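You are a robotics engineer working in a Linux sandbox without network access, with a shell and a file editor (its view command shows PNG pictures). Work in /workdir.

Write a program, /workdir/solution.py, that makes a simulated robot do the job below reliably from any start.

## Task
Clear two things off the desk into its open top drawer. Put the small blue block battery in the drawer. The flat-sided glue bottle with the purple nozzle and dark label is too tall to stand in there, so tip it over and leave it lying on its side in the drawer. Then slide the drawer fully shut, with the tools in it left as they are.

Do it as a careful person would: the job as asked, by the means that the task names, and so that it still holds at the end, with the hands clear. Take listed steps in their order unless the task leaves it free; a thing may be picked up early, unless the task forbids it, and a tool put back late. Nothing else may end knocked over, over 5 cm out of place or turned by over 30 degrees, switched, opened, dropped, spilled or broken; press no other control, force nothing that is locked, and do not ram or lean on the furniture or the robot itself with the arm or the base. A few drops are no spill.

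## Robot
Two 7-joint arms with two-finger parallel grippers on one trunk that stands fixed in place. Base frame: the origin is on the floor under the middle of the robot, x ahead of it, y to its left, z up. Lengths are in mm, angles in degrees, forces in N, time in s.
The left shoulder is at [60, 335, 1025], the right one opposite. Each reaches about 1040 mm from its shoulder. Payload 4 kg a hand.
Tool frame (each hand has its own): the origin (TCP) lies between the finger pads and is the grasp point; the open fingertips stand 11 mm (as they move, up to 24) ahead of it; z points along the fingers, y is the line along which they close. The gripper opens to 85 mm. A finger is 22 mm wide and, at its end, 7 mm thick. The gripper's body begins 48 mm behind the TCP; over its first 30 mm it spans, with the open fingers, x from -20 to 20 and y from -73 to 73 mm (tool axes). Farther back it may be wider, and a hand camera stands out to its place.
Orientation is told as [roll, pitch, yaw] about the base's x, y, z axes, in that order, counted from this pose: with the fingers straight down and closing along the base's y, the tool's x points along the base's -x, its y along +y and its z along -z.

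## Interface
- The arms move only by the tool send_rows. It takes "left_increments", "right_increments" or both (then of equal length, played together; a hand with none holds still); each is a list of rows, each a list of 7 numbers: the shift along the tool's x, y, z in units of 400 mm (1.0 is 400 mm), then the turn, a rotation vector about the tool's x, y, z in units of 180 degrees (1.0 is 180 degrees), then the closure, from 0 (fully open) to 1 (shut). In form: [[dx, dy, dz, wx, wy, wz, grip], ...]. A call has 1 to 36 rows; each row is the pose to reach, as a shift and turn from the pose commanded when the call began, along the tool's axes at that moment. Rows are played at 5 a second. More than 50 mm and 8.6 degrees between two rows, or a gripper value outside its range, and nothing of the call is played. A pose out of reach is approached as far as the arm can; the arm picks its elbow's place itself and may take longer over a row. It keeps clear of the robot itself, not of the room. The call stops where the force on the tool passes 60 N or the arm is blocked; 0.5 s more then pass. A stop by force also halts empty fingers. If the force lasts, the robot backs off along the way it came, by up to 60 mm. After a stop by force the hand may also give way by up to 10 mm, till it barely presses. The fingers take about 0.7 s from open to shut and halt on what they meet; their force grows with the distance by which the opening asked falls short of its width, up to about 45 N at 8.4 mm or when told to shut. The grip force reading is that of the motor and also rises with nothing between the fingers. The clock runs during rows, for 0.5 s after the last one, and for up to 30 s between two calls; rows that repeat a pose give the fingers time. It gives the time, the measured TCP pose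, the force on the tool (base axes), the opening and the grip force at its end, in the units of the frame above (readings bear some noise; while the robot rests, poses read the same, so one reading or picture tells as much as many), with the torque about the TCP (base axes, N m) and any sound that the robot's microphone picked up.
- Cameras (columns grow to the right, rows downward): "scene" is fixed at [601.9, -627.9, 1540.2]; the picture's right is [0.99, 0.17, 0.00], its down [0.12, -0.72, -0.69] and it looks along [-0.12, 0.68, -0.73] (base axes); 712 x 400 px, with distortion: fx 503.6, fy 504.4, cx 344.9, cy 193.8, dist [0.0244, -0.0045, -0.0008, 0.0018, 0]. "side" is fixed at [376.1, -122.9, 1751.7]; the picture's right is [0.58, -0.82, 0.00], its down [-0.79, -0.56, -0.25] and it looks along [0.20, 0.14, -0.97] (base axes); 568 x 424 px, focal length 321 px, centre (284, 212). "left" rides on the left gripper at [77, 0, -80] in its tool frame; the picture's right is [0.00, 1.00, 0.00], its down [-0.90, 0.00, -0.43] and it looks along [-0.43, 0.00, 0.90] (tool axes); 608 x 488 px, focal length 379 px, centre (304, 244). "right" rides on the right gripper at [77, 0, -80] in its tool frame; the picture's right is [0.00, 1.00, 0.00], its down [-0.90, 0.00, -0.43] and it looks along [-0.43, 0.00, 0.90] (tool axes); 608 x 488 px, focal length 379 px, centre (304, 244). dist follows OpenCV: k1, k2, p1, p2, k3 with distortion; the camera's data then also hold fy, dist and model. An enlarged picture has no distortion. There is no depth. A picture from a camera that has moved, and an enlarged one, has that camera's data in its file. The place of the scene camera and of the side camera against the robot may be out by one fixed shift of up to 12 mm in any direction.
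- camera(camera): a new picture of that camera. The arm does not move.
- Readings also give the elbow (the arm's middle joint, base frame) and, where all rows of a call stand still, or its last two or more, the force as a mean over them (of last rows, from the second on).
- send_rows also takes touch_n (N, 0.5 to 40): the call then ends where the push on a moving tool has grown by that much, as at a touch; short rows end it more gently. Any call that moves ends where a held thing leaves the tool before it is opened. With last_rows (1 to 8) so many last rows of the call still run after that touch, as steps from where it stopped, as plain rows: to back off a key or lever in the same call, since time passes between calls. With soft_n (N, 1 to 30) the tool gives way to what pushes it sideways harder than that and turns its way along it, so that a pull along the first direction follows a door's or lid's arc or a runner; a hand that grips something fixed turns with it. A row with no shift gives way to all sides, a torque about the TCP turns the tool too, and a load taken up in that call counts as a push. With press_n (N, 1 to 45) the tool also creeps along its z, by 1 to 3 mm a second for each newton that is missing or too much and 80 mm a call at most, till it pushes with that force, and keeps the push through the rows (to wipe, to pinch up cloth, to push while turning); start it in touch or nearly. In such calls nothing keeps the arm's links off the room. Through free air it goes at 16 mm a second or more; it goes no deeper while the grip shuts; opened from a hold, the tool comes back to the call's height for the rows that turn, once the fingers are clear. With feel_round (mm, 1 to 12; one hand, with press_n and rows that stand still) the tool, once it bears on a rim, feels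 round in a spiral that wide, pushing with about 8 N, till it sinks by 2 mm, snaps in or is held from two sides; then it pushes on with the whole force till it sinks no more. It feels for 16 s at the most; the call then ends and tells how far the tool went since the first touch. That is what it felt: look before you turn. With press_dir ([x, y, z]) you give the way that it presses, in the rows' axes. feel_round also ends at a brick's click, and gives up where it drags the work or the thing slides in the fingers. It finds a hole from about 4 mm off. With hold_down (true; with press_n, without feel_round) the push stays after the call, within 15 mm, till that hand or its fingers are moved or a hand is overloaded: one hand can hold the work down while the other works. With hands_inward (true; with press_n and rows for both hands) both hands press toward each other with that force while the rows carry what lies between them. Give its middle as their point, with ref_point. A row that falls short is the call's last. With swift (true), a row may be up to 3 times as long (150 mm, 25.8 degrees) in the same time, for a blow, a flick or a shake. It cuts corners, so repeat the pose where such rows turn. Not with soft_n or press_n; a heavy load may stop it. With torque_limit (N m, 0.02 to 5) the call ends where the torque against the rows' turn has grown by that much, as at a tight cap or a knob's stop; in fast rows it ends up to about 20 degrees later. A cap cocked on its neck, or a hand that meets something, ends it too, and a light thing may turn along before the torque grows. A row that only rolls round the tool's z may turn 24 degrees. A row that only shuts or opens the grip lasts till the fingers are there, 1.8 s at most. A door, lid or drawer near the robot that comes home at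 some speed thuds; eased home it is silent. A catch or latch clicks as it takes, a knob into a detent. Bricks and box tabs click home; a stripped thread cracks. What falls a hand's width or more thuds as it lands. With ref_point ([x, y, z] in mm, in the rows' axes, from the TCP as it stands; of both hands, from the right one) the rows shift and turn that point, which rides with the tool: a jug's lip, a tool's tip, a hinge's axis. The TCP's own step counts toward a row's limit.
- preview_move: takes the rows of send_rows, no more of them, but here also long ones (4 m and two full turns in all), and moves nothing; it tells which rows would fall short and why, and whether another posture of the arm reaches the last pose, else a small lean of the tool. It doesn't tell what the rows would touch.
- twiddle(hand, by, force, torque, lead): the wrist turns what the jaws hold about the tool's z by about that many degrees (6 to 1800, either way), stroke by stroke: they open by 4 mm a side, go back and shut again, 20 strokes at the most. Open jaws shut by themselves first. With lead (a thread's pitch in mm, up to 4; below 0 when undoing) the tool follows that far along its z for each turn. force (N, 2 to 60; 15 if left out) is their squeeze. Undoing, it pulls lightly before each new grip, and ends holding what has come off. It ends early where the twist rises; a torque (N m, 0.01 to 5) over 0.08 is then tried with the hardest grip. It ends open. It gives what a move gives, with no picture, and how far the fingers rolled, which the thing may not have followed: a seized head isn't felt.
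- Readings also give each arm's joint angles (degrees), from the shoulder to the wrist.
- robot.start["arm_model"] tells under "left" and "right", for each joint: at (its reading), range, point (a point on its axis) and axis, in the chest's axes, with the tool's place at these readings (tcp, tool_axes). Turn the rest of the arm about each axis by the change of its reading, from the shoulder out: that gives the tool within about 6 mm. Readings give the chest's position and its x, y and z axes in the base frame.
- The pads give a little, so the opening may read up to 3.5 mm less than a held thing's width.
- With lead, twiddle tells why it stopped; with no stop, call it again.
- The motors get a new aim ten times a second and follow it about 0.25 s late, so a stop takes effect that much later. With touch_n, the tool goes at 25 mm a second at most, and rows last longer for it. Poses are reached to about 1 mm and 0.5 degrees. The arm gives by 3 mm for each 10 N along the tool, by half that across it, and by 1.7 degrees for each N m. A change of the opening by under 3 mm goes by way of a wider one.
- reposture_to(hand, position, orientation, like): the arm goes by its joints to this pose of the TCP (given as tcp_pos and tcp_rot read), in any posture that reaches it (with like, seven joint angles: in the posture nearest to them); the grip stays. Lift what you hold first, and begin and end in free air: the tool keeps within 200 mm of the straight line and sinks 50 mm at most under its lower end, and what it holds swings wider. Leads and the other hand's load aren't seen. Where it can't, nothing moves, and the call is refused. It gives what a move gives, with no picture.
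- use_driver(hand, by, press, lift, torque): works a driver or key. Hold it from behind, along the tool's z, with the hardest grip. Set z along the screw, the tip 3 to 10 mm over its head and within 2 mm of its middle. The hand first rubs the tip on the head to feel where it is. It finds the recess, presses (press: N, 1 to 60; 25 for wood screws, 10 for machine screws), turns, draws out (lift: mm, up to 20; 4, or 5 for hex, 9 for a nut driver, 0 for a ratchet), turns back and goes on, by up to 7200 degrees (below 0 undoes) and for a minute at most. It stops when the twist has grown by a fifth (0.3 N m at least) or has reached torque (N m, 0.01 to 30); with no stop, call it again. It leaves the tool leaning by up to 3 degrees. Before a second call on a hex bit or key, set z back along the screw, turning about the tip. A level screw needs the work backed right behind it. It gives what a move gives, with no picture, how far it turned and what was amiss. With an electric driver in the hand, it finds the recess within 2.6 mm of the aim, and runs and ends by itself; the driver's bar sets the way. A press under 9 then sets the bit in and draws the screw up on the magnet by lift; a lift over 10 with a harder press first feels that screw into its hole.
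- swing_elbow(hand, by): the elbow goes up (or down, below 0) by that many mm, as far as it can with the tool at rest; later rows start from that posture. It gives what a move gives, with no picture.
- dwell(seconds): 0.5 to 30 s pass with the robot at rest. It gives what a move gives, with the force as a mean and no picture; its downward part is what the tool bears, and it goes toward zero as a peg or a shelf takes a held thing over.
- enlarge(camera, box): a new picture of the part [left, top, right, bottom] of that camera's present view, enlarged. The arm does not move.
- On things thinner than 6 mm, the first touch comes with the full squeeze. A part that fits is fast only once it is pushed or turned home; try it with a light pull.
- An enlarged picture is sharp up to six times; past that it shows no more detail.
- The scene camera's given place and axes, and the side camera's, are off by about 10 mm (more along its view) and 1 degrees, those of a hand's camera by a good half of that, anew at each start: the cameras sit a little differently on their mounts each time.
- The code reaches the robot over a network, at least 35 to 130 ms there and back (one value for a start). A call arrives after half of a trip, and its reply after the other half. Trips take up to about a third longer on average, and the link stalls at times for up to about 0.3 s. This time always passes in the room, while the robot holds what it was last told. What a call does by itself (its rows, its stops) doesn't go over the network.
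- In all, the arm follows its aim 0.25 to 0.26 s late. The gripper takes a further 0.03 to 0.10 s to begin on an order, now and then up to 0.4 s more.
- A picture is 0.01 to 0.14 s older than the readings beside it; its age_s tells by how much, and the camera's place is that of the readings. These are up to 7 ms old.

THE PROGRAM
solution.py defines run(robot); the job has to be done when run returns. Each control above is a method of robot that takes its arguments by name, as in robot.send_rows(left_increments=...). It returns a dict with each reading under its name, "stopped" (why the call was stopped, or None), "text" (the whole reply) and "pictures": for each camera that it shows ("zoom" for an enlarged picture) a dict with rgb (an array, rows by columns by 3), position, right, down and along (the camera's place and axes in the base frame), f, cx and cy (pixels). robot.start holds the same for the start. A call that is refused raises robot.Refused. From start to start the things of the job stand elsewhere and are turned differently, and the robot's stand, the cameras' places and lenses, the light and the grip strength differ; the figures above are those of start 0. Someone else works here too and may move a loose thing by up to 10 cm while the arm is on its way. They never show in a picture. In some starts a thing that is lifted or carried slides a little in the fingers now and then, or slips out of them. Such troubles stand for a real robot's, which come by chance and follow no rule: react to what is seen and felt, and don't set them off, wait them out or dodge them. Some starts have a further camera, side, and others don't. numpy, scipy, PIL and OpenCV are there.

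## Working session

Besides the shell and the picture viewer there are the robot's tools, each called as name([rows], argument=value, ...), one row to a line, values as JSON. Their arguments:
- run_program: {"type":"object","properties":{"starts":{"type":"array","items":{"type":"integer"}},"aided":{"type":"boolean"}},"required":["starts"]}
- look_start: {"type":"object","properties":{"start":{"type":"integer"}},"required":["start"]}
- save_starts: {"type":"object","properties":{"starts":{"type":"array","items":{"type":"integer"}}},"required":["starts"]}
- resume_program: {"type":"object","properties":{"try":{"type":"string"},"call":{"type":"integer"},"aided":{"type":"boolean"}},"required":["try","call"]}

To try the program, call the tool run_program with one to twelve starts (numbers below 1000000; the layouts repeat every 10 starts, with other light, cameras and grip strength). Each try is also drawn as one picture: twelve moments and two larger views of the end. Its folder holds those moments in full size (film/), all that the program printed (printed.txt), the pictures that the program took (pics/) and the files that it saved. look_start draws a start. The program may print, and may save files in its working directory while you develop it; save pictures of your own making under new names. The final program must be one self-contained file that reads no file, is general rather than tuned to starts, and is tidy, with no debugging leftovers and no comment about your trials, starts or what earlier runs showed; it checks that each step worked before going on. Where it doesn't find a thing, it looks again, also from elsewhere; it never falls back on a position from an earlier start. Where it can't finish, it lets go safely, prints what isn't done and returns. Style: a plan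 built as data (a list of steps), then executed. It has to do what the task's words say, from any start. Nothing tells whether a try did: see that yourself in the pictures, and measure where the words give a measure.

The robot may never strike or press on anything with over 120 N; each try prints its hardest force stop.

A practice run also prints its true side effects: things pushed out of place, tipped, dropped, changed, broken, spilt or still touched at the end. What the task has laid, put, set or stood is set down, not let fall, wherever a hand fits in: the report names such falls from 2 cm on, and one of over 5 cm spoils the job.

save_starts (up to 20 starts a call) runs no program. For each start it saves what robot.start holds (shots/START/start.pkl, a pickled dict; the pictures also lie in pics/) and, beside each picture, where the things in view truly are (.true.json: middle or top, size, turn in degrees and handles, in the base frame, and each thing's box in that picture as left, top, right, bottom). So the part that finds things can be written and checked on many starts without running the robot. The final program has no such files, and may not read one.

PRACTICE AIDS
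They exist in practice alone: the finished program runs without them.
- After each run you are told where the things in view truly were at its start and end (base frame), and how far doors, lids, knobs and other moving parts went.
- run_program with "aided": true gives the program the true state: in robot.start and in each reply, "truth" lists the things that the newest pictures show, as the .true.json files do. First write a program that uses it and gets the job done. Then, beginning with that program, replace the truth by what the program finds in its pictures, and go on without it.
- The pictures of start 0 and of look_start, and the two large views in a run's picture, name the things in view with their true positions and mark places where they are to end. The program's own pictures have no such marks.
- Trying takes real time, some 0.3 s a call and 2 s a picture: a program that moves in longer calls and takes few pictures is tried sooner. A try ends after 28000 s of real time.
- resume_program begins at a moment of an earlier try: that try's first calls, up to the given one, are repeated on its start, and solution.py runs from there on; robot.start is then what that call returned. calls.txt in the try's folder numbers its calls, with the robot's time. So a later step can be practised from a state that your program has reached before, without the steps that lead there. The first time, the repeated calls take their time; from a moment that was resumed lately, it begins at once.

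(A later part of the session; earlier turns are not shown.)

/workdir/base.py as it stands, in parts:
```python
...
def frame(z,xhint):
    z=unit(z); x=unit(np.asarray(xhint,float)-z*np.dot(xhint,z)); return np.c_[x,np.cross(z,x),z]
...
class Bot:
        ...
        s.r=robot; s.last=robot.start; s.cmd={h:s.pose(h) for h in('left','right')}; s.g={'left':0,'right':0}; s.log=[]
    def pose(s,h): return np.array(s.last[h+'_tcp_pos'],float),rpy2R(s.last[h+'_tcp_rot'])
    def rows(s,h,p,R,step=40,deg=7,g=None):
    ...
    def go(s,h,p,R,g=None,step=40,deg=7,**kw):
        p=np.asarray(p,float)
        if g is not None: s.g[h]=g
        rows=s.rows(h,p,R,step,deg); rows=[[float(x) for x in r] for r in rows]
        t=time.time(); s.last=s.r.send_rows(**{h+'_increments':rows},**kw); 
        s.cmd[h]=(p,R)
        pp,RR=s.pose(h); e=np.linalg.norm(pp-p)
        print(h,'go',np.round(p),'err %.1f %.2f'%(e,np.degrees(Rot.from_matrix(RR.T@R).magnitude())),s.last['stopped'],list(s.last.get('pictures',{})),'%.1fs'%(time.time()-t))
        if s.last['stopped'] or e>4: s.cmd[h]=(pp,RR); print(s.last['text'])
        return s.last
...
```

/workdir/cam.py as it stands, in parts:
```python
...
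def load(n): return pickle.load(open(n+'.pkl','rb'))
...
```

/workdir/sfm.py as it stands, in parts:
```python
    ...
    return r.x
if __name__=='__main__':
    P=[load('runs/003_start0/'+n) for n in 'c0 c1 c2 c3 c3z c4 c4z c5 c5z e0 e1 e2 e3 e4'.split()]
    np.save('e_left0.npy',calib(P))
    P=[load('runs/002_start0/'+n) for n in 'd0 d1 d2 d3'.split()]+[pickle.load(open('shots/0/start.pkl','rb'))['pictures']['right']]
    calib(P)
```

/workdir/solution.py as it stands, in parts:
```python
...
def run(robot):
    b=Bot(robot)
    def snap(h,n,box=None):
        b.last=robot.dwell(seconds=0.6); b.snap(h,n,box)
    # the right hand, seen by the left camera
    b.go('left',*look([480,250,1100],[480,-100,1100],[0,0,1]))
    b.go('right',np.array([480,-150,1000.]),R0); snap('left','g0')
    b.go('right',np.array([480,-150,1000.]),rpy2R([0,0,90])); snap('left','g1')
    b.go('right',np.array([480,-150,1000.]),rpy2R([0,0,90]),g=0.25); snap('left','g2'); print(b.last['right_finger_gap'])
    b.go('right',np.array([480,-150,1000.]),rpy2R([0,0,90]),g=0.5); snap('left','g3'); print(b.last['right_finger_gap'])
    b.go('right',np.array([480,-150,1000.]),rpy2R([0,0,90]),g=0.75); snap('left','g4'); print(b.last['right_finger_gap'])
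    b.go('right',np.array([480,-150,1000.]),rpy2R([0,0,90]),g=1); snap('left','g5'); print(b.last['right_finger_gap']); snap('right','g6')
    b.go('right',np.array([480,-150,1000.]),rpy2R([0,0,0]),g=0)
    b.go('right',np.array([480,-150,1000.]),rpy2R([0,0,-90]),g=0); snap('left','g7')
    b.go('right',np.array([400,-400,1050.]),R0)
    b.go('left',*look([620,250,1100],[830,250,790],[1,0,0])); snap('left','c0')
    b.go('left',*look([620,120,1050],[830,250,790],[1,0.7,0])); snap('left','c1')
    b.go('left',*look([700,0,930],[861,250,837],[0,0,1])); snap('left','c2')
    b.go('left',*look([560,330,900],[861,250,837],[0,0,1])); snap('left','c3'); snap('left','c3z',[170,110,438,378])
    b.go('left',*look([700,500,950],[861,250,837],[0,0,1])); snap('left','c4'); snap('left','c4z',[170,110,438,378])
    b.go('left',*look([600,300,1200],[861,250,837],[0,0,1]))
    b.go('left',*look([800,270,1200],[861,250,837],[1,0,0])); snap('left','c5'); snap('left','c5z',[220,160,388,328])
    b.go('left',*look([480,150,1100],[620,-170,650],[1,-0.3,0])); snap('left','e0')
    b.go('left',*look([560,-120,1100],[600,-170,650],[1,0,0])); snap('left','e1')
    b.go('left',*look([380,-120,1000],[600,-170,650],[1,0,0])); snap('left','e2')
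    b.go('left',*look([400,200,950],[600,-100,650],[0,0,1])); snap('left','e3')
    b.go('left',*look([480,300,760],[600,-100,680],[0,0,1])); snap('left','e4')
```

View /workdir/viz/a.png

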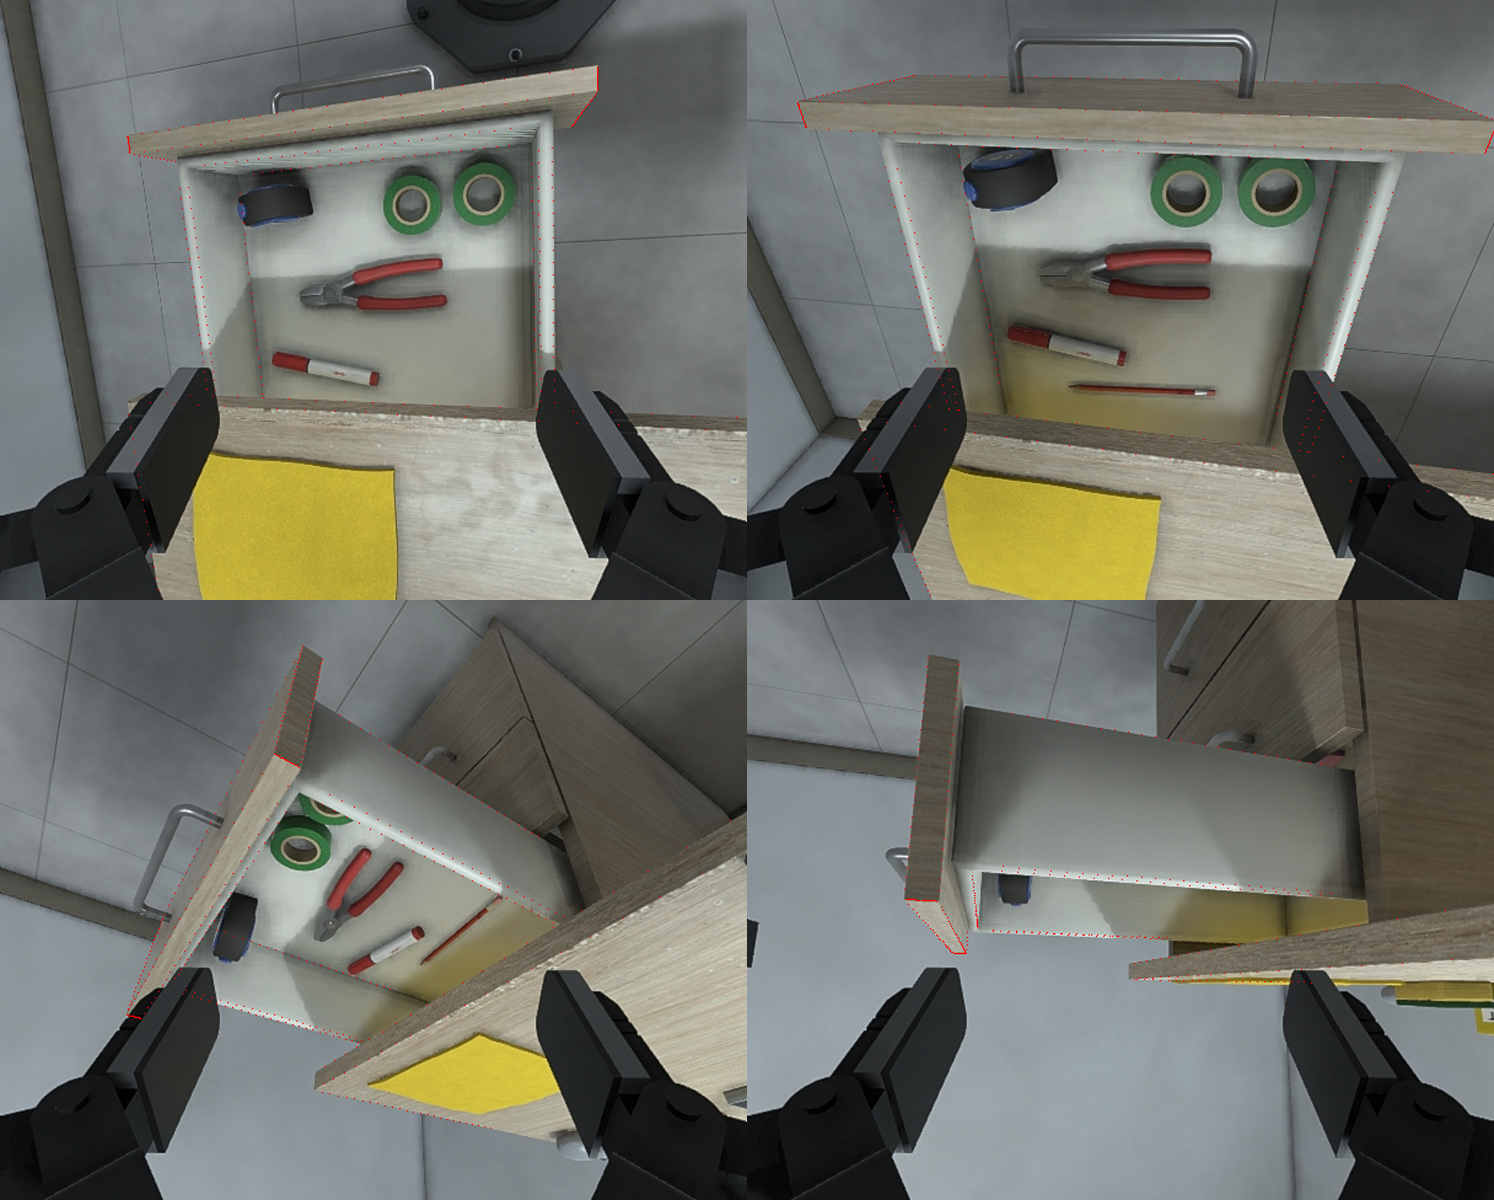

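```bash
cd /workdir; cat > ana.py <<'E'
from base import *
import itertools
def boxpts(lo,hi,sp=11):
    ax=[np.linspace(a,b,max(2,int(np.ceil((b-a)/sp))+1)) for a,b in zip(lo,hi)]
    g=np.stack(np.meshgrid(*ax,indexing='ij'),-1).reshape(-1,3); return g[((g==lo)|(g==hi)).any(1)]
def hand(gap):
    adv=np.interp(gap,[0,21,42,65,85],[13,12.5,10.5,6,0]); w=gap/2; P=[]
    for s in(-1,1):
        for lo,hi in[([-11,w,-26+adv],[11,w+7,11+adv]),([-11,w+7,-30+adv],[11,w+14,5+adv]),([-18,w,-45+adv],[18,w+30,-32+adv]),([-18,40,-92],[18,np.interp(gap,[0,85],[62,73]),-45])]:
            P.append(boxpts(lo,hi)*[1,s,1])
    P+=[boxpts([-20,-40,-100],[20,40,-48],16),boxpts([-55,-18,-119],[-30,18,-82],18),boxpts([66,-13,-114],[99,13,-82],17),boxpts([35,-47,-165],[80,47,-140],16)]
    P=np.concatenate(P); S=np.c_[P,np.zeros(len(P))]
    ring=[[30*np.cos(a),30*np.sin(a),z,9] for a in np.arange(12)*np.pi/6 for z in(-109,-125)]
    return np.r_[S,ring,[[0,0,z,39] for z in range(-140,-260,-20)],[[0,0,-300,58]]]
def bottle():
    P=[]
    for z,a,b in[(0,31,19),(6,33,21)]+[(z,33,21) for z in range(20,96,15)]+[(105,29,19.5),(118,20,16),(131,14.5,14.5),(149,14.5,14.5),(160,6,6),(175,3.5,3.5)]:
        t=np.arange(16)*np.pi/8; e=2/2.8; P.append(np.c_[a*np.sign(np.cos(t))*abs(np.cos(t))**e,b*np.sign(np.sin(t))*abs(np.sin(t))**e,np.full(16,z),np.zeros(16)])
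    return np.concatenate(P)
def sbox(X,lo,hi):
    q=np.maximum(np.subtract(lo,X),X-hi); return np.linalg.norm(np.maximum(q,0),axis=-1)+np.minimum(q.max(-1),0)
def scap(X,a,b,r,h):
    a=np.array(a,float);b=np.array(b,float); t=np.clip((X[...,:2]-a)@(b-a)/max(1e-9,(b-a)@(b-a)),0,1); d=np.linalg.norm(X[...,:2]-a-t[...,None]*(b-a),axis=-1)-r; e=X[...,2]-594-h
    return np.hypot(np.maximum(d,0),np.maximum(e,0))+np.minimum(np.maximum(d,e),0)
def env(X,de=50):
    B=[([-210,-208,567],[-192,208,719]),([-192,168,580],[250,180,692]),([-192,-180,580],[250,-168,692]),([-192,-168,580],[-180,168,692]),([de,-230,725],[800,1300,750])]
    C=[((-130,120),(-130,120),31,19),((-125,45),(-125,45),31,19),((-18,70),(-22,-90),9,17),((-58,68),(-35,-50),9,17),((70,-17),(50,-133),9,18),((113,95),(127,-75),4,8),((-138,-90),(-132,-130),17,67)]
    return np.min([sbox(X,*b) for b in B]+[scap(X,*c) for c in C],0)
H=hand(80); Bt=bottle()
def grasp(al,h,side,short=5):
    a=np.radians(al); z=np.array([0,np.cos(a),-np.sin(a)]); R=frame(z,[0,0,side]); return np.array([0,0,h])-short*z,R
if __name__=='__main__':
  for de in(50,):
    for side in(1,-1):
      for al in(10,20,30,35):
        for h in(55,70,85):
          p,R=grasp(al,h,side); Hb=H[:,:3]@R.T+p; best=[]
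          S=np.r_[Hb,Bt[:,:3]]; r=np.r_[H[:,3],Bt[:,3]]
          for hd in range(0,360,10):
            n=np.array([np.cos(np.radians(hd)),np.sin(np.radians(hd)),0]); Rb=np.c_[np.cross([0,0,-1],n),[0,0,-1],n]
            G=np.stack(np.meshgrid(np.arange(-60,90,6),np.arange(0,140,6),[615.]),-1).reshape(-1,3)-n*70
            c=env(G[:,None]+(Bt[:,:3]@Rb.T)[None],de).min(1); G=G[c>5]
            if not len(G): continue
            c=(env(G[:,None]+(S@Rb.T)[None],de)-r).min(1); k=c.argmax(); best.append((round(c[k]),hd,tuple(np.round(G[k,:2]+n[:2]*70).astype(int).tolist())))
          print(de,side,al,h,sorted(best)[::-1][:5],flush=True)
E
time python3 ana.py
```

```text
50 1 10 55 [(-6, 350, (-12, 114)), (-6, 160, (-12, 120)), (-6, 10, (-18, 126)), (-6, 0, (-6, 114)), (-8, 170, (6, 126))]
50 1 10 70 [(-5, 180, (12, 126)), (-5, 160, (-6, 114)), (-6, 350, (-12, 114)), (-6, 170, (12, 114)), (-6, 10, (-18, 126))]
50 1 10 85 [(-2, 180, (30, 108)), (-6, 190, (24, 114)), (-6, 170, (30, 102)), (-6, 160, (-12, 120)), (-6, 150, (18, 102))]
50 1 20 55 [(-5, 180, (12, 126)), (-6, 190, (24, 114)), (-6, 170, (12, 120)), (-6, 160, (12, 108)), (-6, 150, (18, 102))]
50 1 20 70 [(-2, 180, (30, 108)), (-5, 170, (24, 108)), (-5, 150, (30, 96)), (-5, 140, (30, 90)), (-6, 190, (24, 114))]
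50 1 20 85 [(-2, 180, (30, 108)), (-5, 190, (24, 114)), (-5, 130, (42, 78)), (-6, 250, (36, 24)), (-6, 170, (18, 114))]
50 1 30 55 [(-2, 180, (30, 108)), (-5, 120, (36, 60)), (-6, 190, (24, 114)), (-6, 170, (12, 120)), (-6, 160, (12, 108))]
50 1 30 70 [(-2, 180, (30, 108)), (-3, 250, (36, 24)), (-5, 190, (24, 114)), (-5, 130, (36, 72)), (-5, 120, (36, 60))]
50 1 30 85 [(-1, 250, (36, 84)), (-2, 180, (30, 108)), (-6, 190, (24, 114)), (-6, 170, (18, 114)), (-6, 160, (30, 102))]
50 1 35 55 [(-2, 180, (30, 108)), (-3, 250, (36, 24)), (-5, 130, (36, 72)), (-5, 120, (36, 60)), (-6, 190, (24, 114))]
50 1 35 70 [(1, 250, (36, 72)), (-2, 180, (30, 108)), (-5, 120, (36, 60)), (-5, 110, (36, 60)), (-6, 190, (24, 114))]
50 1 35 85 [(0, 250, (42, 84)), (-2, 180, (30, 108)), (-3, 240, (54, 72)), (-5, 160, (30, 102)), (-5, 120, (36, 60))]
50 -1 10 55 [(-5, 0, (-24, 126)), (-6, 350, (-12, 114)), (-6, 10, (-18, 126)), (-9, 190, (24, 114)), (-9, 180, (18, 114))]
50 -1 10 70 [(-5, 0, (-24, 126)), (-6, 350, (-12, 114)), (-6, 10, (-18, 126)), (-9, 190, (24, 114)), (-9, 180, (30, 108))]
50 -1 10 85 [(-5, 0, (-24, 126)), (-6, 160, (-12, 120)), (-9, 190, (24, 114)), (-9, 180, (30, 108)), (-9, 170, (30, 102))]
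50 -1 20 55 [(-5, 0, (-24, 126)), (-6, 160, (-12, 120)), (-6, 10, (-18, 126)), (-10, 190, (24, 114)), (-10, 180, (30, 108))]
50 -1 20 70 [(-6, 180, (12, 126)), (-6, 170, (12, 114)), (-6, 160, (-6, 114)), (-10, 190, (24, 114)), (-10, 150, (30, 96))]
50 -1 20 85 [(-6, 190, (24, 114)), (-6, 180, (12, 126)), (-6, 170, (18, 114)), (-6, 160, (-6, 114)), (-6, 150, (18, 102))]
50 -1 30 55 [(-6, 160, (-6, 120)), (-10, 260, (30, 24)), (-10, 250, (36, 24)), (-10, 190, (24, 114)), (-10, 180, (30, 108))]
50 -1 30 70 [(-5, 180, (12, 126)), (-6, 170, (12, 120)), (-6, 160, (-6, 114)), (-7, 260, (30, 24)), (-10, 250, (36, 24))]
50 -1 30 85 [(-5, 180, (12, 126)), (-6, 190, (24, 114)), (-6, 170, (18, 114)), (-6, 160, (12, 108)), (-6, 150, (18, 102))]
50 -1 35 55 [(-6, 170, (6, 126)), (-6, 160, (-6, 120)), (-7, 260, (30, 24)), (-7, 180, (18, 114)), (-7, 150, (18, 102))]
50 -1 35 70 [(-5, 180, (12, 126)), (-6, 170, (12, 114)), (-6, 160, (12, 108)), (-6, 150, (18, 102)), (-7, 260, (30, 24))]
50 -1 35 85 [(-2, 180, (30, 108)), (-4, 250, (36, 78)), (-5, 160, (30, 102)), (-6, 190, (24, 114)), (-6, 170, (24, 108))]
real	4m5.129s
user	3m47.612s
sys	0m13.304s
```

```bash
cd /workdir; cat > ana2.py <<'E'
from ana import *
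import sys
lo=np.array([-400,-400,560.]); st=3.
G3=np.stack(np.meshgrid(*[np.arange(a,b,st) for a,b in zip(lo,[400,450,1000])],indexing='ij'),-1).astype(np.float32)
for de in(120,):
    F=np.concatenate([env(g[None],de).astype(np.float32) for g in G3]); sh=np.array(F.shape); strd=np.array([sh[1]*sh[2],sh[2],1]); F=F.ravel()
    idx=lambda X:np.round(X/st).astype(int)@strd
    for side in(1,-1):
      for al in(0,10,20,30):
        for h in(55,70,85):
          p,R=grasp(al,h,side); Hb=H[:,:3]@R.T+p; best=[]
          S=np.r_[Hb,Bt[:,:3]]; r=np.r_[H[:,3],Bt[:,3]]
          for hd in range(0,360,10):
            n=np.array([np.cos(np.radians(hd)),np.sin(np.radians(hd)),0]); Rb=np.c_[np.cross([0,0,-1],n),[0,0,-1],n]
            G=np.stack(np.meshgrid(np.arange(-60,90,3),np.arange(0,140,3),[615.]),-1).reshape(-1,3)
            c=F[idx(G-lo)[:,None]+idx(Bt[:,:3]@Rb.T-n*70)].min(1); G=G[c>5]
            if not len(G): continue
            c=(F[idx(G-lo)[:,None]+idx(S@Rb.T-n*70)]-r).min(1); k=c.argmax(); best.append((round(c[k]),hd,tuple(np.round(G[k,:2]).astype(int).tolist())))
          print(de,side,al,h,sorted(best)[::-1][:5],flush=True)
E
time python3 ana2.py
```

```text
120 1 0 55 [(13, 260, (45, 78)), (13, 250, (45, 69)), (12, 270, (45, 87)), (8, 300, (57, 84)), (8, 290, (63, 81))]
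120 1 0 70 [(13, 250, (48, 81)), (11, 260, (54, 81)), (8, 300, (51, 75)), (8, 240, (57, 84)), (7, 290, (57, 84))]
120 1 0 85 [(10, 250, (60, 84)), (9, 260, (60, 81)), (8, 240, (57, 84)), (7, 300, (45, 75)), (7, 290, (54, 87))]
120 1 10 55 [(13, 260, (42, 78)), (13, 250, (45, 66)), (12, 270, (45, 87)), (7, 240, (54, 78)), (7, 120, (45, 69))]
120 1 10 70 [(13, 250, (48, 81)), (11, 260, (54, 81)), (8, 240, (57, 84)), (7, 270, (51, 93)), (3, 140, (36, 84))]
120 1 10 85 [(9, 260, (60, 81)), (9, 250, (60, 84)), (8, 240, (57, 84)), (6, 270, (54, 93)), (-3, 280, (30, 63))]
120 1 20 55 [(13, 270, (45, 87)), (13, 260, (45, 78)), (13, 250, (45, 69)), (8, 240, (57, 84)), (5, 280, (27, 87))]
120 1 20 70 [(13, 250, (54, 78)), (10, 260, (51, 84)), (8, 270, (51, 90)), (8, 240, (57, 84)), (-4, 280, (33, 72))]
120 1 20 85 [(9, 250, (60, 84)), (8, 260, (60, 81)), (8, 240, (57, 84)), (6, 270, (54, 93)), (-3, 280, (33, 72))]
120 1 30 55 [(13, 260, (42, 81)), (13, 250, (45, 69)), (12, 270, (45, 87)), (8, 240, (54, 78)), (3, 280, (27, 87))]
120 1 30 70 [(13, 250, (54, 81)), (10, 260, (54, 81)), (8, 240, (57, 84)), (7, 270, (51, 90)), (-4, 280, (33, 72))]
120 1 30 85 [(9, 250, (60, 84)), (8, 260, (60, 81)), (8, 240, (57, 84)), (6, 270, (54, 93)), (-3, 280, (33, 72))]
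120 -1 0 55 [(9, 300, (57, 84)), (9, 290, (63, 81)), (9, 270, (36, 87)), (9, 260, (51, 66)), (8, 250, (42, 63))]
120 -1 0 70 [(9, 310, (48, 69)), (9, 300, (57, 72)), (9, 260, (54, 78)), (9, 250, (42, 81)), (7, 290, (57, 84))]
120 -1 0 85 [(11, 310, (42, 81)), (11, 300, (48, 81)), (9, 260, (60, 81)), (8, 320, (36, 90)), (8, 250, (60, 69))]
120 -1 10 55 [(13, 260, (42, 78)), (13, 250, (45, 66)), (12, 270, (45, 87)), (9, 300, (57, 84)), (9, 290, (60, 84))]
120 -1 10 70 [(13, 250, (48, 81)), (11, 300, (54, 81)), (11, 260, (54, 81)), (9, 310, (48, 69)), (8, 240, (57, 84))]
120 -1 10 85 [(9, 310, (39, 84)), (9, 300, (48, 78)), (9, 260, (60, 81)), (9, 250, (60, 84)), (8, 240, (57, 84))]
120 -1 20 55 [(13, 270, (45, 87)), (13, 260, (45, 78)), (13, 250, (45, 69)), (9, 290, (60, 84)), (8, 240, (57, 84))]
120 -1 20 70 [(13, 250, (54, 78)), (10, 260, (51, 84)), (8, 300, (48, 78)), (8, 270, (51, 90)), (8, 240, (57, 84))]
120 -1 20 85 [(9, 250, (60, 84)), (8, 260, (60, 81)), (8, 240, (57, 84)), (7, 300, (42, 78)), (6, 290, (54, 87))]
120 -1 30 55 [(13, 260, (42, 81)), (13, 250, (45, 69)), (12, 270, (45, 87)), (8, 240, (54, 78)), (7, 120, (45, 69))]
120 -1 30 70 [(13, 250, (54, 81)), (10, 260, (54, 81)), (8, 240, (57, 84)), (7, 270, (51, 90)), (2, 300, (36, 81))]
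120 -1 30 85 [(9, 250, (60, 84)), (8, 260, (60, 81)), (8, 240, (57, 84)), (6, 270, (54, 93)), (2, 300, (33, 87))]
real	0m29.501s
user	0m26.557s
sys	0m2.618s
```

```bash
cd /workdir; mkdir -p src; cat > src/10_geometry.py <<'E'
"""Put the block battery and the glue bottle (lying) into the desk drawer, then shut it.

Lengths are in mm, angles in degrees, forces in N.  Poses are 4 x 4 matrices in the base frame.
The desk frame stands on the desk top's front edge, over the middle of the drawer, with x pointing
into the desk and z up.
"""
import itertools
from dataclasses import dataclass

import cv2
import numpy as np
from scipy import ndimage
from scipy.optimize import least_squares
from scipy.spatial.transform import Rotation

HANDS = ("left", "right")
X, Y, Z = np.eye(3)


class Setback(Exception):
    """A step did not go as planned; it may be tried again."""


# ---------------------------------------------------------------------------------- geometry

def unit(v):
    v = np.asarray(v, float)
    return v / np.maximum(np.linalg.norm(v, axis=-1, keepdims=True), 1e-9)


def pose(position=(0, 0, 0), rotation=np.eye(3)):
    position, rotation = np.asarray(position, float), np.asarray(rotation, float)
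    out = np.zeros(np.broadcast_shapes(position.shape[:-1], rotation.shape[:-2]) + (4, 4))
    out[..., :3, :3], out[..., :3, 3], out[..., 3, 3] = rotation, position, 1
    return out


def turn(vector):
    """The pose(s) that turn by the given rotation vector(s), in degrees."""
    vector = np.asarray(vector, float)
    matrices = Rotation.from_rotvec(vector.reshape(-1, 3), degrees=True).as_matrix()
    return pose(rotation=matrices.reshape(vector.shape[:-1] + (3, 3)))


def yawed(angles):
    return turn(np.asarray(angles, float)[..., None] * Z)


def facing(position, z_axis, x_hint):
    z_axis = unit(z_axis)
    y_axis = unit(np.cross(z_axis, x_hint))
    return pose(position, np.stack([np.cross(y_axis, z_axis), y_axis, z_axis], -1))


def inverse(frame):
    back = np.swapaxes(frame[..., :3, :3], -1, -2)
    return pose(-(back @ frame[..., :3, 3:])[..., 0], back)


def carried(frame, points):
    """Points (n x 3) of the given frame(s), told in the outer frame."""
    return points @ np.swapaxes(frame[..., :3, :3], -1, -2) + frame[..., None, :3, 3]


def raised(frame, by):
    return pose(by * Z) @ frame


def at_height(frame, height):
    return raised(frame, height - frame[2, 3])


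def difference(start, end):
    """The shift and the rotation vector from one pose to another, in the first one's axes."""
    step = inverse(start) @ end
    return step[..., :3, 3], Rotation.from_matrix(step[..., :3, :3]).as_rotvec(degrees=True)


def apart(start, end):
    return tuple(np.linalg.norm(part, axis=-1) for part in difference(start, end))


def between(start, end, shares):
    shift, spin = difference(start, end)
    shares = np.asarray(shares, float)[:, None]
    return start @ pose(shares * shift) @ turn(shares * spin)


def densified(path, mm=20, degrees=8):
    parts = [path[0][None]]
    for start, end in zip(path, path[1:]):
        shift, spin = apart(start, end)
        count = int(np.ceil(max(shift / mm, spin / degrees, 1e-3)))
        parts.append(between(start, end, np.arange(1, count + 1) / count))
    return np.concatenate(parts)


def grid(*axes):
    return np.stack(np.meshgrid(*axes, indexing="ij"), -1).reshape(-1, len(axes)).astype(float)


def corners(low, high):
    return grid(*zip(low, high))


def box_edges(low, high, spacing):
    """Points along the twelve edges of a box, with each edge's direction and two face normals."""
    low, high, found = np.array(low, float), np.array(high, float), []
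    for axis, first, second in itertools.product(range(3), (-1, 1), (-1, 1)):
        along, a, b = np.roll(np.eye(3), -axis, 0)
        count = int(np.ceil((high - low)[axis] / spacing))
        start = np.where(first * a + second * b > 0, high, low)
        piece = along * (high - low) / count
        found += [(start + (k + 0.5) * piece, piece, first * a, second * b) for k in range(count)]
    return np.array(found)

E
cat > src/20_robot.py <<'E'

# ------------------------------------------------------------------------------------- robot

FINGERS_DOWN = np.diag([-1.0, 1.0, -1.0])
OPEN = 85.0
WRIST_BACK = 310.0
CAMERA_MOUNT = facing((77, 0, -80), (-0.4315, 0, 0.9021), Y)
SWIVELS = (0, 25, 50)


def tip_reach(gap):
    """How far the fingertips stand ahead of the TCP at this opening."""
    return float(np.interp(gap, (0, 21, 42, 65, 85), (24, 23.5, 21.5, 17, 11)))


def finger_boxes(gap):
    """Pad, finger, its link and the knuckle, on both sides, as boxes in the tool frame."""
    inner, tip, knuckle = gap / 2, tip_reach(gap), np.interp(gap, (0, 65), (63, 73))
    boxes = [((-11, inner, tip - 37), (11, inner + 7, tip)),
             ((-11, inner + 7, tip - 42), (11, inner + 14, tip - 6)),
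             ((-18, inner, tip - 58), (18, inner + 30, tip - 42)),
             ((-18, 40, -92), (18, knuckle, -48))]
    return boxes + [((a[0], -b[1], a[2]), (b[0], -a[1], b[2])) for a, b in boxes]


def hand_balls(gap):
    """Balls (x, y, z, radius) that cover the hand and wrist, in the tool frame."""
    body = [((-20, -40, -100), (20, 40, -48)), ((-55, -18, -119), (-30, 18, -82)),
            ((66, -13, -114), (99, 13, -82)), ((35, -47, -165), (80, 47, -140))]
    points = np.concatenate([part for box in finger_boxes(gap) + body
                             for part in (corners(*box), box_edges(*box, 28)[:, 0])])
    wrist = [(0, 0, z, 40) for z in range(-125, -260, -22)] + [(0, 0, -305, 60)]
    return np.vstack([np.c_[points, np.zeros(len(points))], wrist])


class Arm:
    """A shoulder-elbow-wrist model of one arm, to rank poses before the robot previews them."""

    def __init__(self, hand, start):
        model = start["arm_model"][hand]
        points = np.array(model["point"]) + start["chest position"]
        self.side = 1 if hand == "left" else -1
        self.shoulder = points[1]
        self.upper = np.linalg.norm(points[3] - points[1])
        self.fore = np.linalg.norm(points[5] - points[3])
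        self.limits = np.array(model["range"])

    def span(self, poses):
        return poses[..., :3, 3] - WRIST_BACK * poses[..., :3, 2] - self.shoulder

    def joints(self, poses, swivel):
        """Joint angles and the elbow's place, with the elbow swung outward from straight up."""
        span = self.span(poses)
        length = np.clip(np.linalg.norm(span, axis=-1, keepdims=True),
                         self.upper - self.fore + 1, self.upper + self.fore - 1)
        line = unit(span)
        left = unit(np.cross(Z, line))
        angle = np.radians(swivel) * self.side
        bulge = np.cos(angle) * np.cross(line, left) + np.sin(angle) * left
        ahead = (self.upper ** 2 - self.fore ** 2 + length ** 2) / (2 * length)
        elbow = ahead * line + np.sqrt(np.maximum(self.upper ** 2 - ahead ** 2, 0)) * bulge
        hinge = np.cross(bulge, line)
        upper, fore = (facing((0, 0, 0), d, np.cross(hinge, d))[..., :3, :3]
                       for d in (elbow, length * line - elbow))
        hand = np.swapaxes(fore, -1, -2) @ poses[..., :3, :3] @ np.diag([-1.0, -1.0, 1.0])
        bend = np.arccos(np.clip(np.sum(upper[..., 2] * fore[..., 2], -1), -1, 1))
        angles = np.stack([*self._roll_bend_roll(upper), bend, *self._roll_bend_roll(hand)], -1)
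        signs = (-self.side, 1, self.side, 1, self.side, 1, self.side)
        return np.degrees(angles) * signs, elbow + self.shoulder

    @staticmethod
    def _roll_bend_roll(r):
        return (np.arctan2(r[..., 1, 2], r[..., 0, 2]), np.arccos(np.clip(r[..., 2, 2], -1, 1)),
                np.arctan2(r[..., 2, 1], -r[..., 2, 0]))

    def slack(self, poses):
        """How far (about in mm) the poses lie within the arm's reach."""
        stretch = self.upper + self.fore - np.linalg.norm(self.span(poses), axis=-1)
        bends = [(self.limits[1::2, 1] - self.joints(poses, swivel)[0][..., 1::2]).min(-1)
                 for swivel in SWIVELS[::2]]
        return np.minimum(stretch, 3 * np.max(bends, 0))

    def postures(self, path):
        """(margin in degrees, joint angles at the start) of postures to follow a path, best first."""
        poses, found = densified(path, 20, 4), []
        for swivel, flipped in itertools.product(SWIVELS, (False, True)):
            angles = self.joints(poses, swivel)[0]
            if flipped:
                angles = angles * (1, 1, 1, 1, 1, -1, 1) + (0, 0, 0, 0, 180, 0, 180)
            angles = np.unwrap((angles + 180) % 360 - 180, period=360, axis=0)
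            margin = (self.limits[:, 1] - np.abs(angles)).min(0)
            found.append((min(margin[::2].min(), 3 * margin[1::2].min()), angles[0]))
        return sorted(found, key=lambda item: -item[0])


class Driver:
    """Moves the hands along paths of poses and keeps the latest readings."""

    def __init__(self, robot):
        self.robot = robot
        self.readings = dict(robot.start)
        self.arms = {hand: Arm(hand, robot.start) for hand in HANDS}
        self.asked_gap = {hand: self.gap(hand) for hand in HANDS}

    def tool(self, hand):
        rotation = Rotation.from_euler("xyz", self.readings[hand + "_tcp_rot"], degrees=True)
        return pose(self.readings[hand + "_tcp_pos"], rotation.as_matrix() @ FINGERS_DOWN)

    def gap(self, hand):
        return self.readings[hand + "_finger_gap"]

    def _call(self, control, **arguments):
        try:
            reply = getattr(self.robot, control)(**arguments)
        except self.robot.Refused as refusal:
            raise Setback(f"the robot refused {control}: {refusal}") from None
        self.readings.update(reply)
        return reply

    def _rows(self, hand, poses):
        shift, spin = difference(self.tool(hand), np.asarray(poses))
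        closure = np.full(len(shift), np.clip(1 - self.asked_gap[hand] / OPEN, 0, 1))
        return {hand + "_increments": np.c_[shift / 400, spin / 180, closure].tolist()}

    def can_follow(self, hand, path):
        poses = densified([self.tool(hand), *path], 400, 60)[1:]
        try:
            reply = self._call("preview_move", **self._rows(hand, poses))
        except Setback:
            return False
        return "fall short" not in reply["text"]

    def move(self, hand, target, speed=200, **guard):
        """Go straight to the pose, easing in and out.  Returns why it stopped early, if it did."""
        while True:
            start = self.tool(hand)
            shift, spin = apart(start, target)
            rows = max(shift / (speed / 5), spin / min(7.5, 1 + speed / 25), 0.1)
            count = min(int(np.ceil(rows)) + 2, 34)
            pace = np.minimum(np.minimum(np.arange(1, count + 1), np.arange(count, 0, -1)), 3)
            part = min(1.0, pace.sum() / pace.max() / rows)
            poses = between(start, target, part * np.r_[np.cumsum(pace) / pace.sum(), 1])
            reply = self._call("send_rows", **self._rows(hand, poses), **guard)
            if reply["stopped"]:
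                return reply["stopped"]
            shift, spin = apart(self.tool(hand), poses[-1])
            if shift > 8 or spin > 3:
                return "it fell short"
            if part == 1.0:
                return None

    def follow(self, hand, path, speed=200, **guard):
        for target in path:
            stopped = self.move(hand, target, speed, **guard)
            if stopped:
                raise Setback(f"the {hand} hand was stopped on its way: {stopped}")

    def reposture(self, hand, target, like):
        angles = Rotation.from_matrix(target[:3, :3] @ FINGERS_DOWN).as_euler("xyz", degrees=True)
        reply = self._call("reposture_to", hand=hand, position=target[:3, 3].tolist(),
                           orientation=angles.tolist(), like=[float(a) for a in like])
        if reply["stopped"]:
            raise Setback(f"the {hand} arm was stopped: {reply['stopped']}")

    def set_gap(self, hand, gap):
        self.asked_gap[hand] = gap
        self._call("send_rows", **self._rows(hand, [self.tool(hand)] * 3))
        return self.gap(hand)

    def rest(self, hand):
        """Wait a moment; returns the mean force on the tool."""
        return np.array(self._call("dwell", seconds=0.5)[hand + "_mean force"])

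    def picture(self, camera):
        return self._call("camera", camera=camera)["pictures"][camera]

E
python3 - <<'E'
import pickle,numpy as np
exec(open('/workdir/src/10_geometry.py').read()+open('/workdir/src/20_robot.py').read())
class R: pass
np.set_printoptions(precision=0,suppress=True,linewidth=200)
for s in range(0,20,2):
    r=R(); r.start=pickle.load(open(f'/workdir/shots/{s}/start.pkl','rb')); d=Driver(r)
    for h in HANDS:
        q=np.array(r.start[h+'_joint angles']); best=min(((np.abs(d.arms[h].joints(d.tool(h),sw)[0]-q).max(),sw) for sw in range(-60,60)))
        print(s,h,q,d.arms[h].joints(d.tool(h),best[1])[0],best[1],d.arms[h].upper.round(1),d.arms[h].fore.round(1))
print(len(hand_balls(70)))
E
```

```text
0 left [ -2.  20. -21.  81.   7.  81. 161.] [ -2.  19. -22.  81.   7.  81. 160.] 9 420.8 314.4
0 right [-18.  15. -50.  90.  12.  80. 147.] [-18.  14. -51.  90.  11.  81. 147.] 15 420.7 314.5
2 left [ -4.  19. -21.  82.   7.  81. 162.] [ -2.  18. -20.  82.   6.  81. 162.] 8 420.8 314.4
2 right [-25.  34. -65.  83.  30.  82. 139.] [-25.  32. -67.  84.  30.  83. 138.] 37 420.8 314.5
4 left [-36.  32. -69.  92.  31.  77. 142.] [-36.  31. -70.  93.  30.  77. 142.] 36 420.8 314.5
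4 right [  2.  22. -39.  84.  14.  79. 139.] [  1.  21. -40.  84.  14.  79. 138.] 17 420.8 314.4
6 left [  4.  16. -28.  87.   8.  79. 147.] [  4.  16. -29.  87.   8.  79. 146.] 10 420.8 314.4
6 right [  2.  21. -38.  84.  13.  79. 140.] [  2.  21. -38.  84.  13.  80. 139.] 16 420.8 314.4
8 left [-25.  34. -46.  82.  25.  74. 157.] [-25.  33. -47.  83.  24.  74. 156.] 27 420.8 314.5
8 right [ -4.  35. -43.  81.  24.  74. 140.] [ -4.  33. -43.  81.  23.  74. 140.] 25 420.8 314.5
10 left [-13.  32. -51.  82.  25.  78. 141.] [-13.  31. -52.  82.  25.  78. 140.] 29 420.8 314.4
10 right [ -9.  18. -45.  88.  13.  79. 143.] [ -8.  17. -45.  88.  12.  79. 143.] 16 420.8 314.3
12 left [-30.  24. -58.  84.  21.  83. 151.] [-30.  23. -59.  84.  20.  83. 151.] 26 420.8 314.4
12 right [-28.  22. -71.  88.  21.  85. 137.] [-29.  21. -72.  89.  20.  85. 137.] 28 420.8 314.4
14 left [-37.  24. -64.  86.  22.  84. 153.] [-37.  22. -64.  87.  20.  84. 152.] 27 420.8 314.4
14 right [  9.  23. -31.  81.  12.  80. 139.] [ 10.  22. -31.  81.  11.  80. 139.] 14 420.8 314.5
16 left [ -8.  30. -42.  81.  20.  76. 145.] [ -7.  30. -43.  82.  20.  76. 144.] 23 420.8 314.4
16 right [ -5.  19. -42.  86.  13.  80. 142.] [ -4.  18. -42.  86.  12.  80. 141.] 16 420.8 314.5
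18 left [ -6.  31. -40.  85.  21.  71. 144.] [ -6.  31. -40.  85.  20.  71. 144.] 22 420.8 314.5
18 right [ -1.  31. -37.  76.  18.  80. 145.] [ -1.  30. -38.  76.  18.  80. 144.] 21 420.7 314.4
352
```

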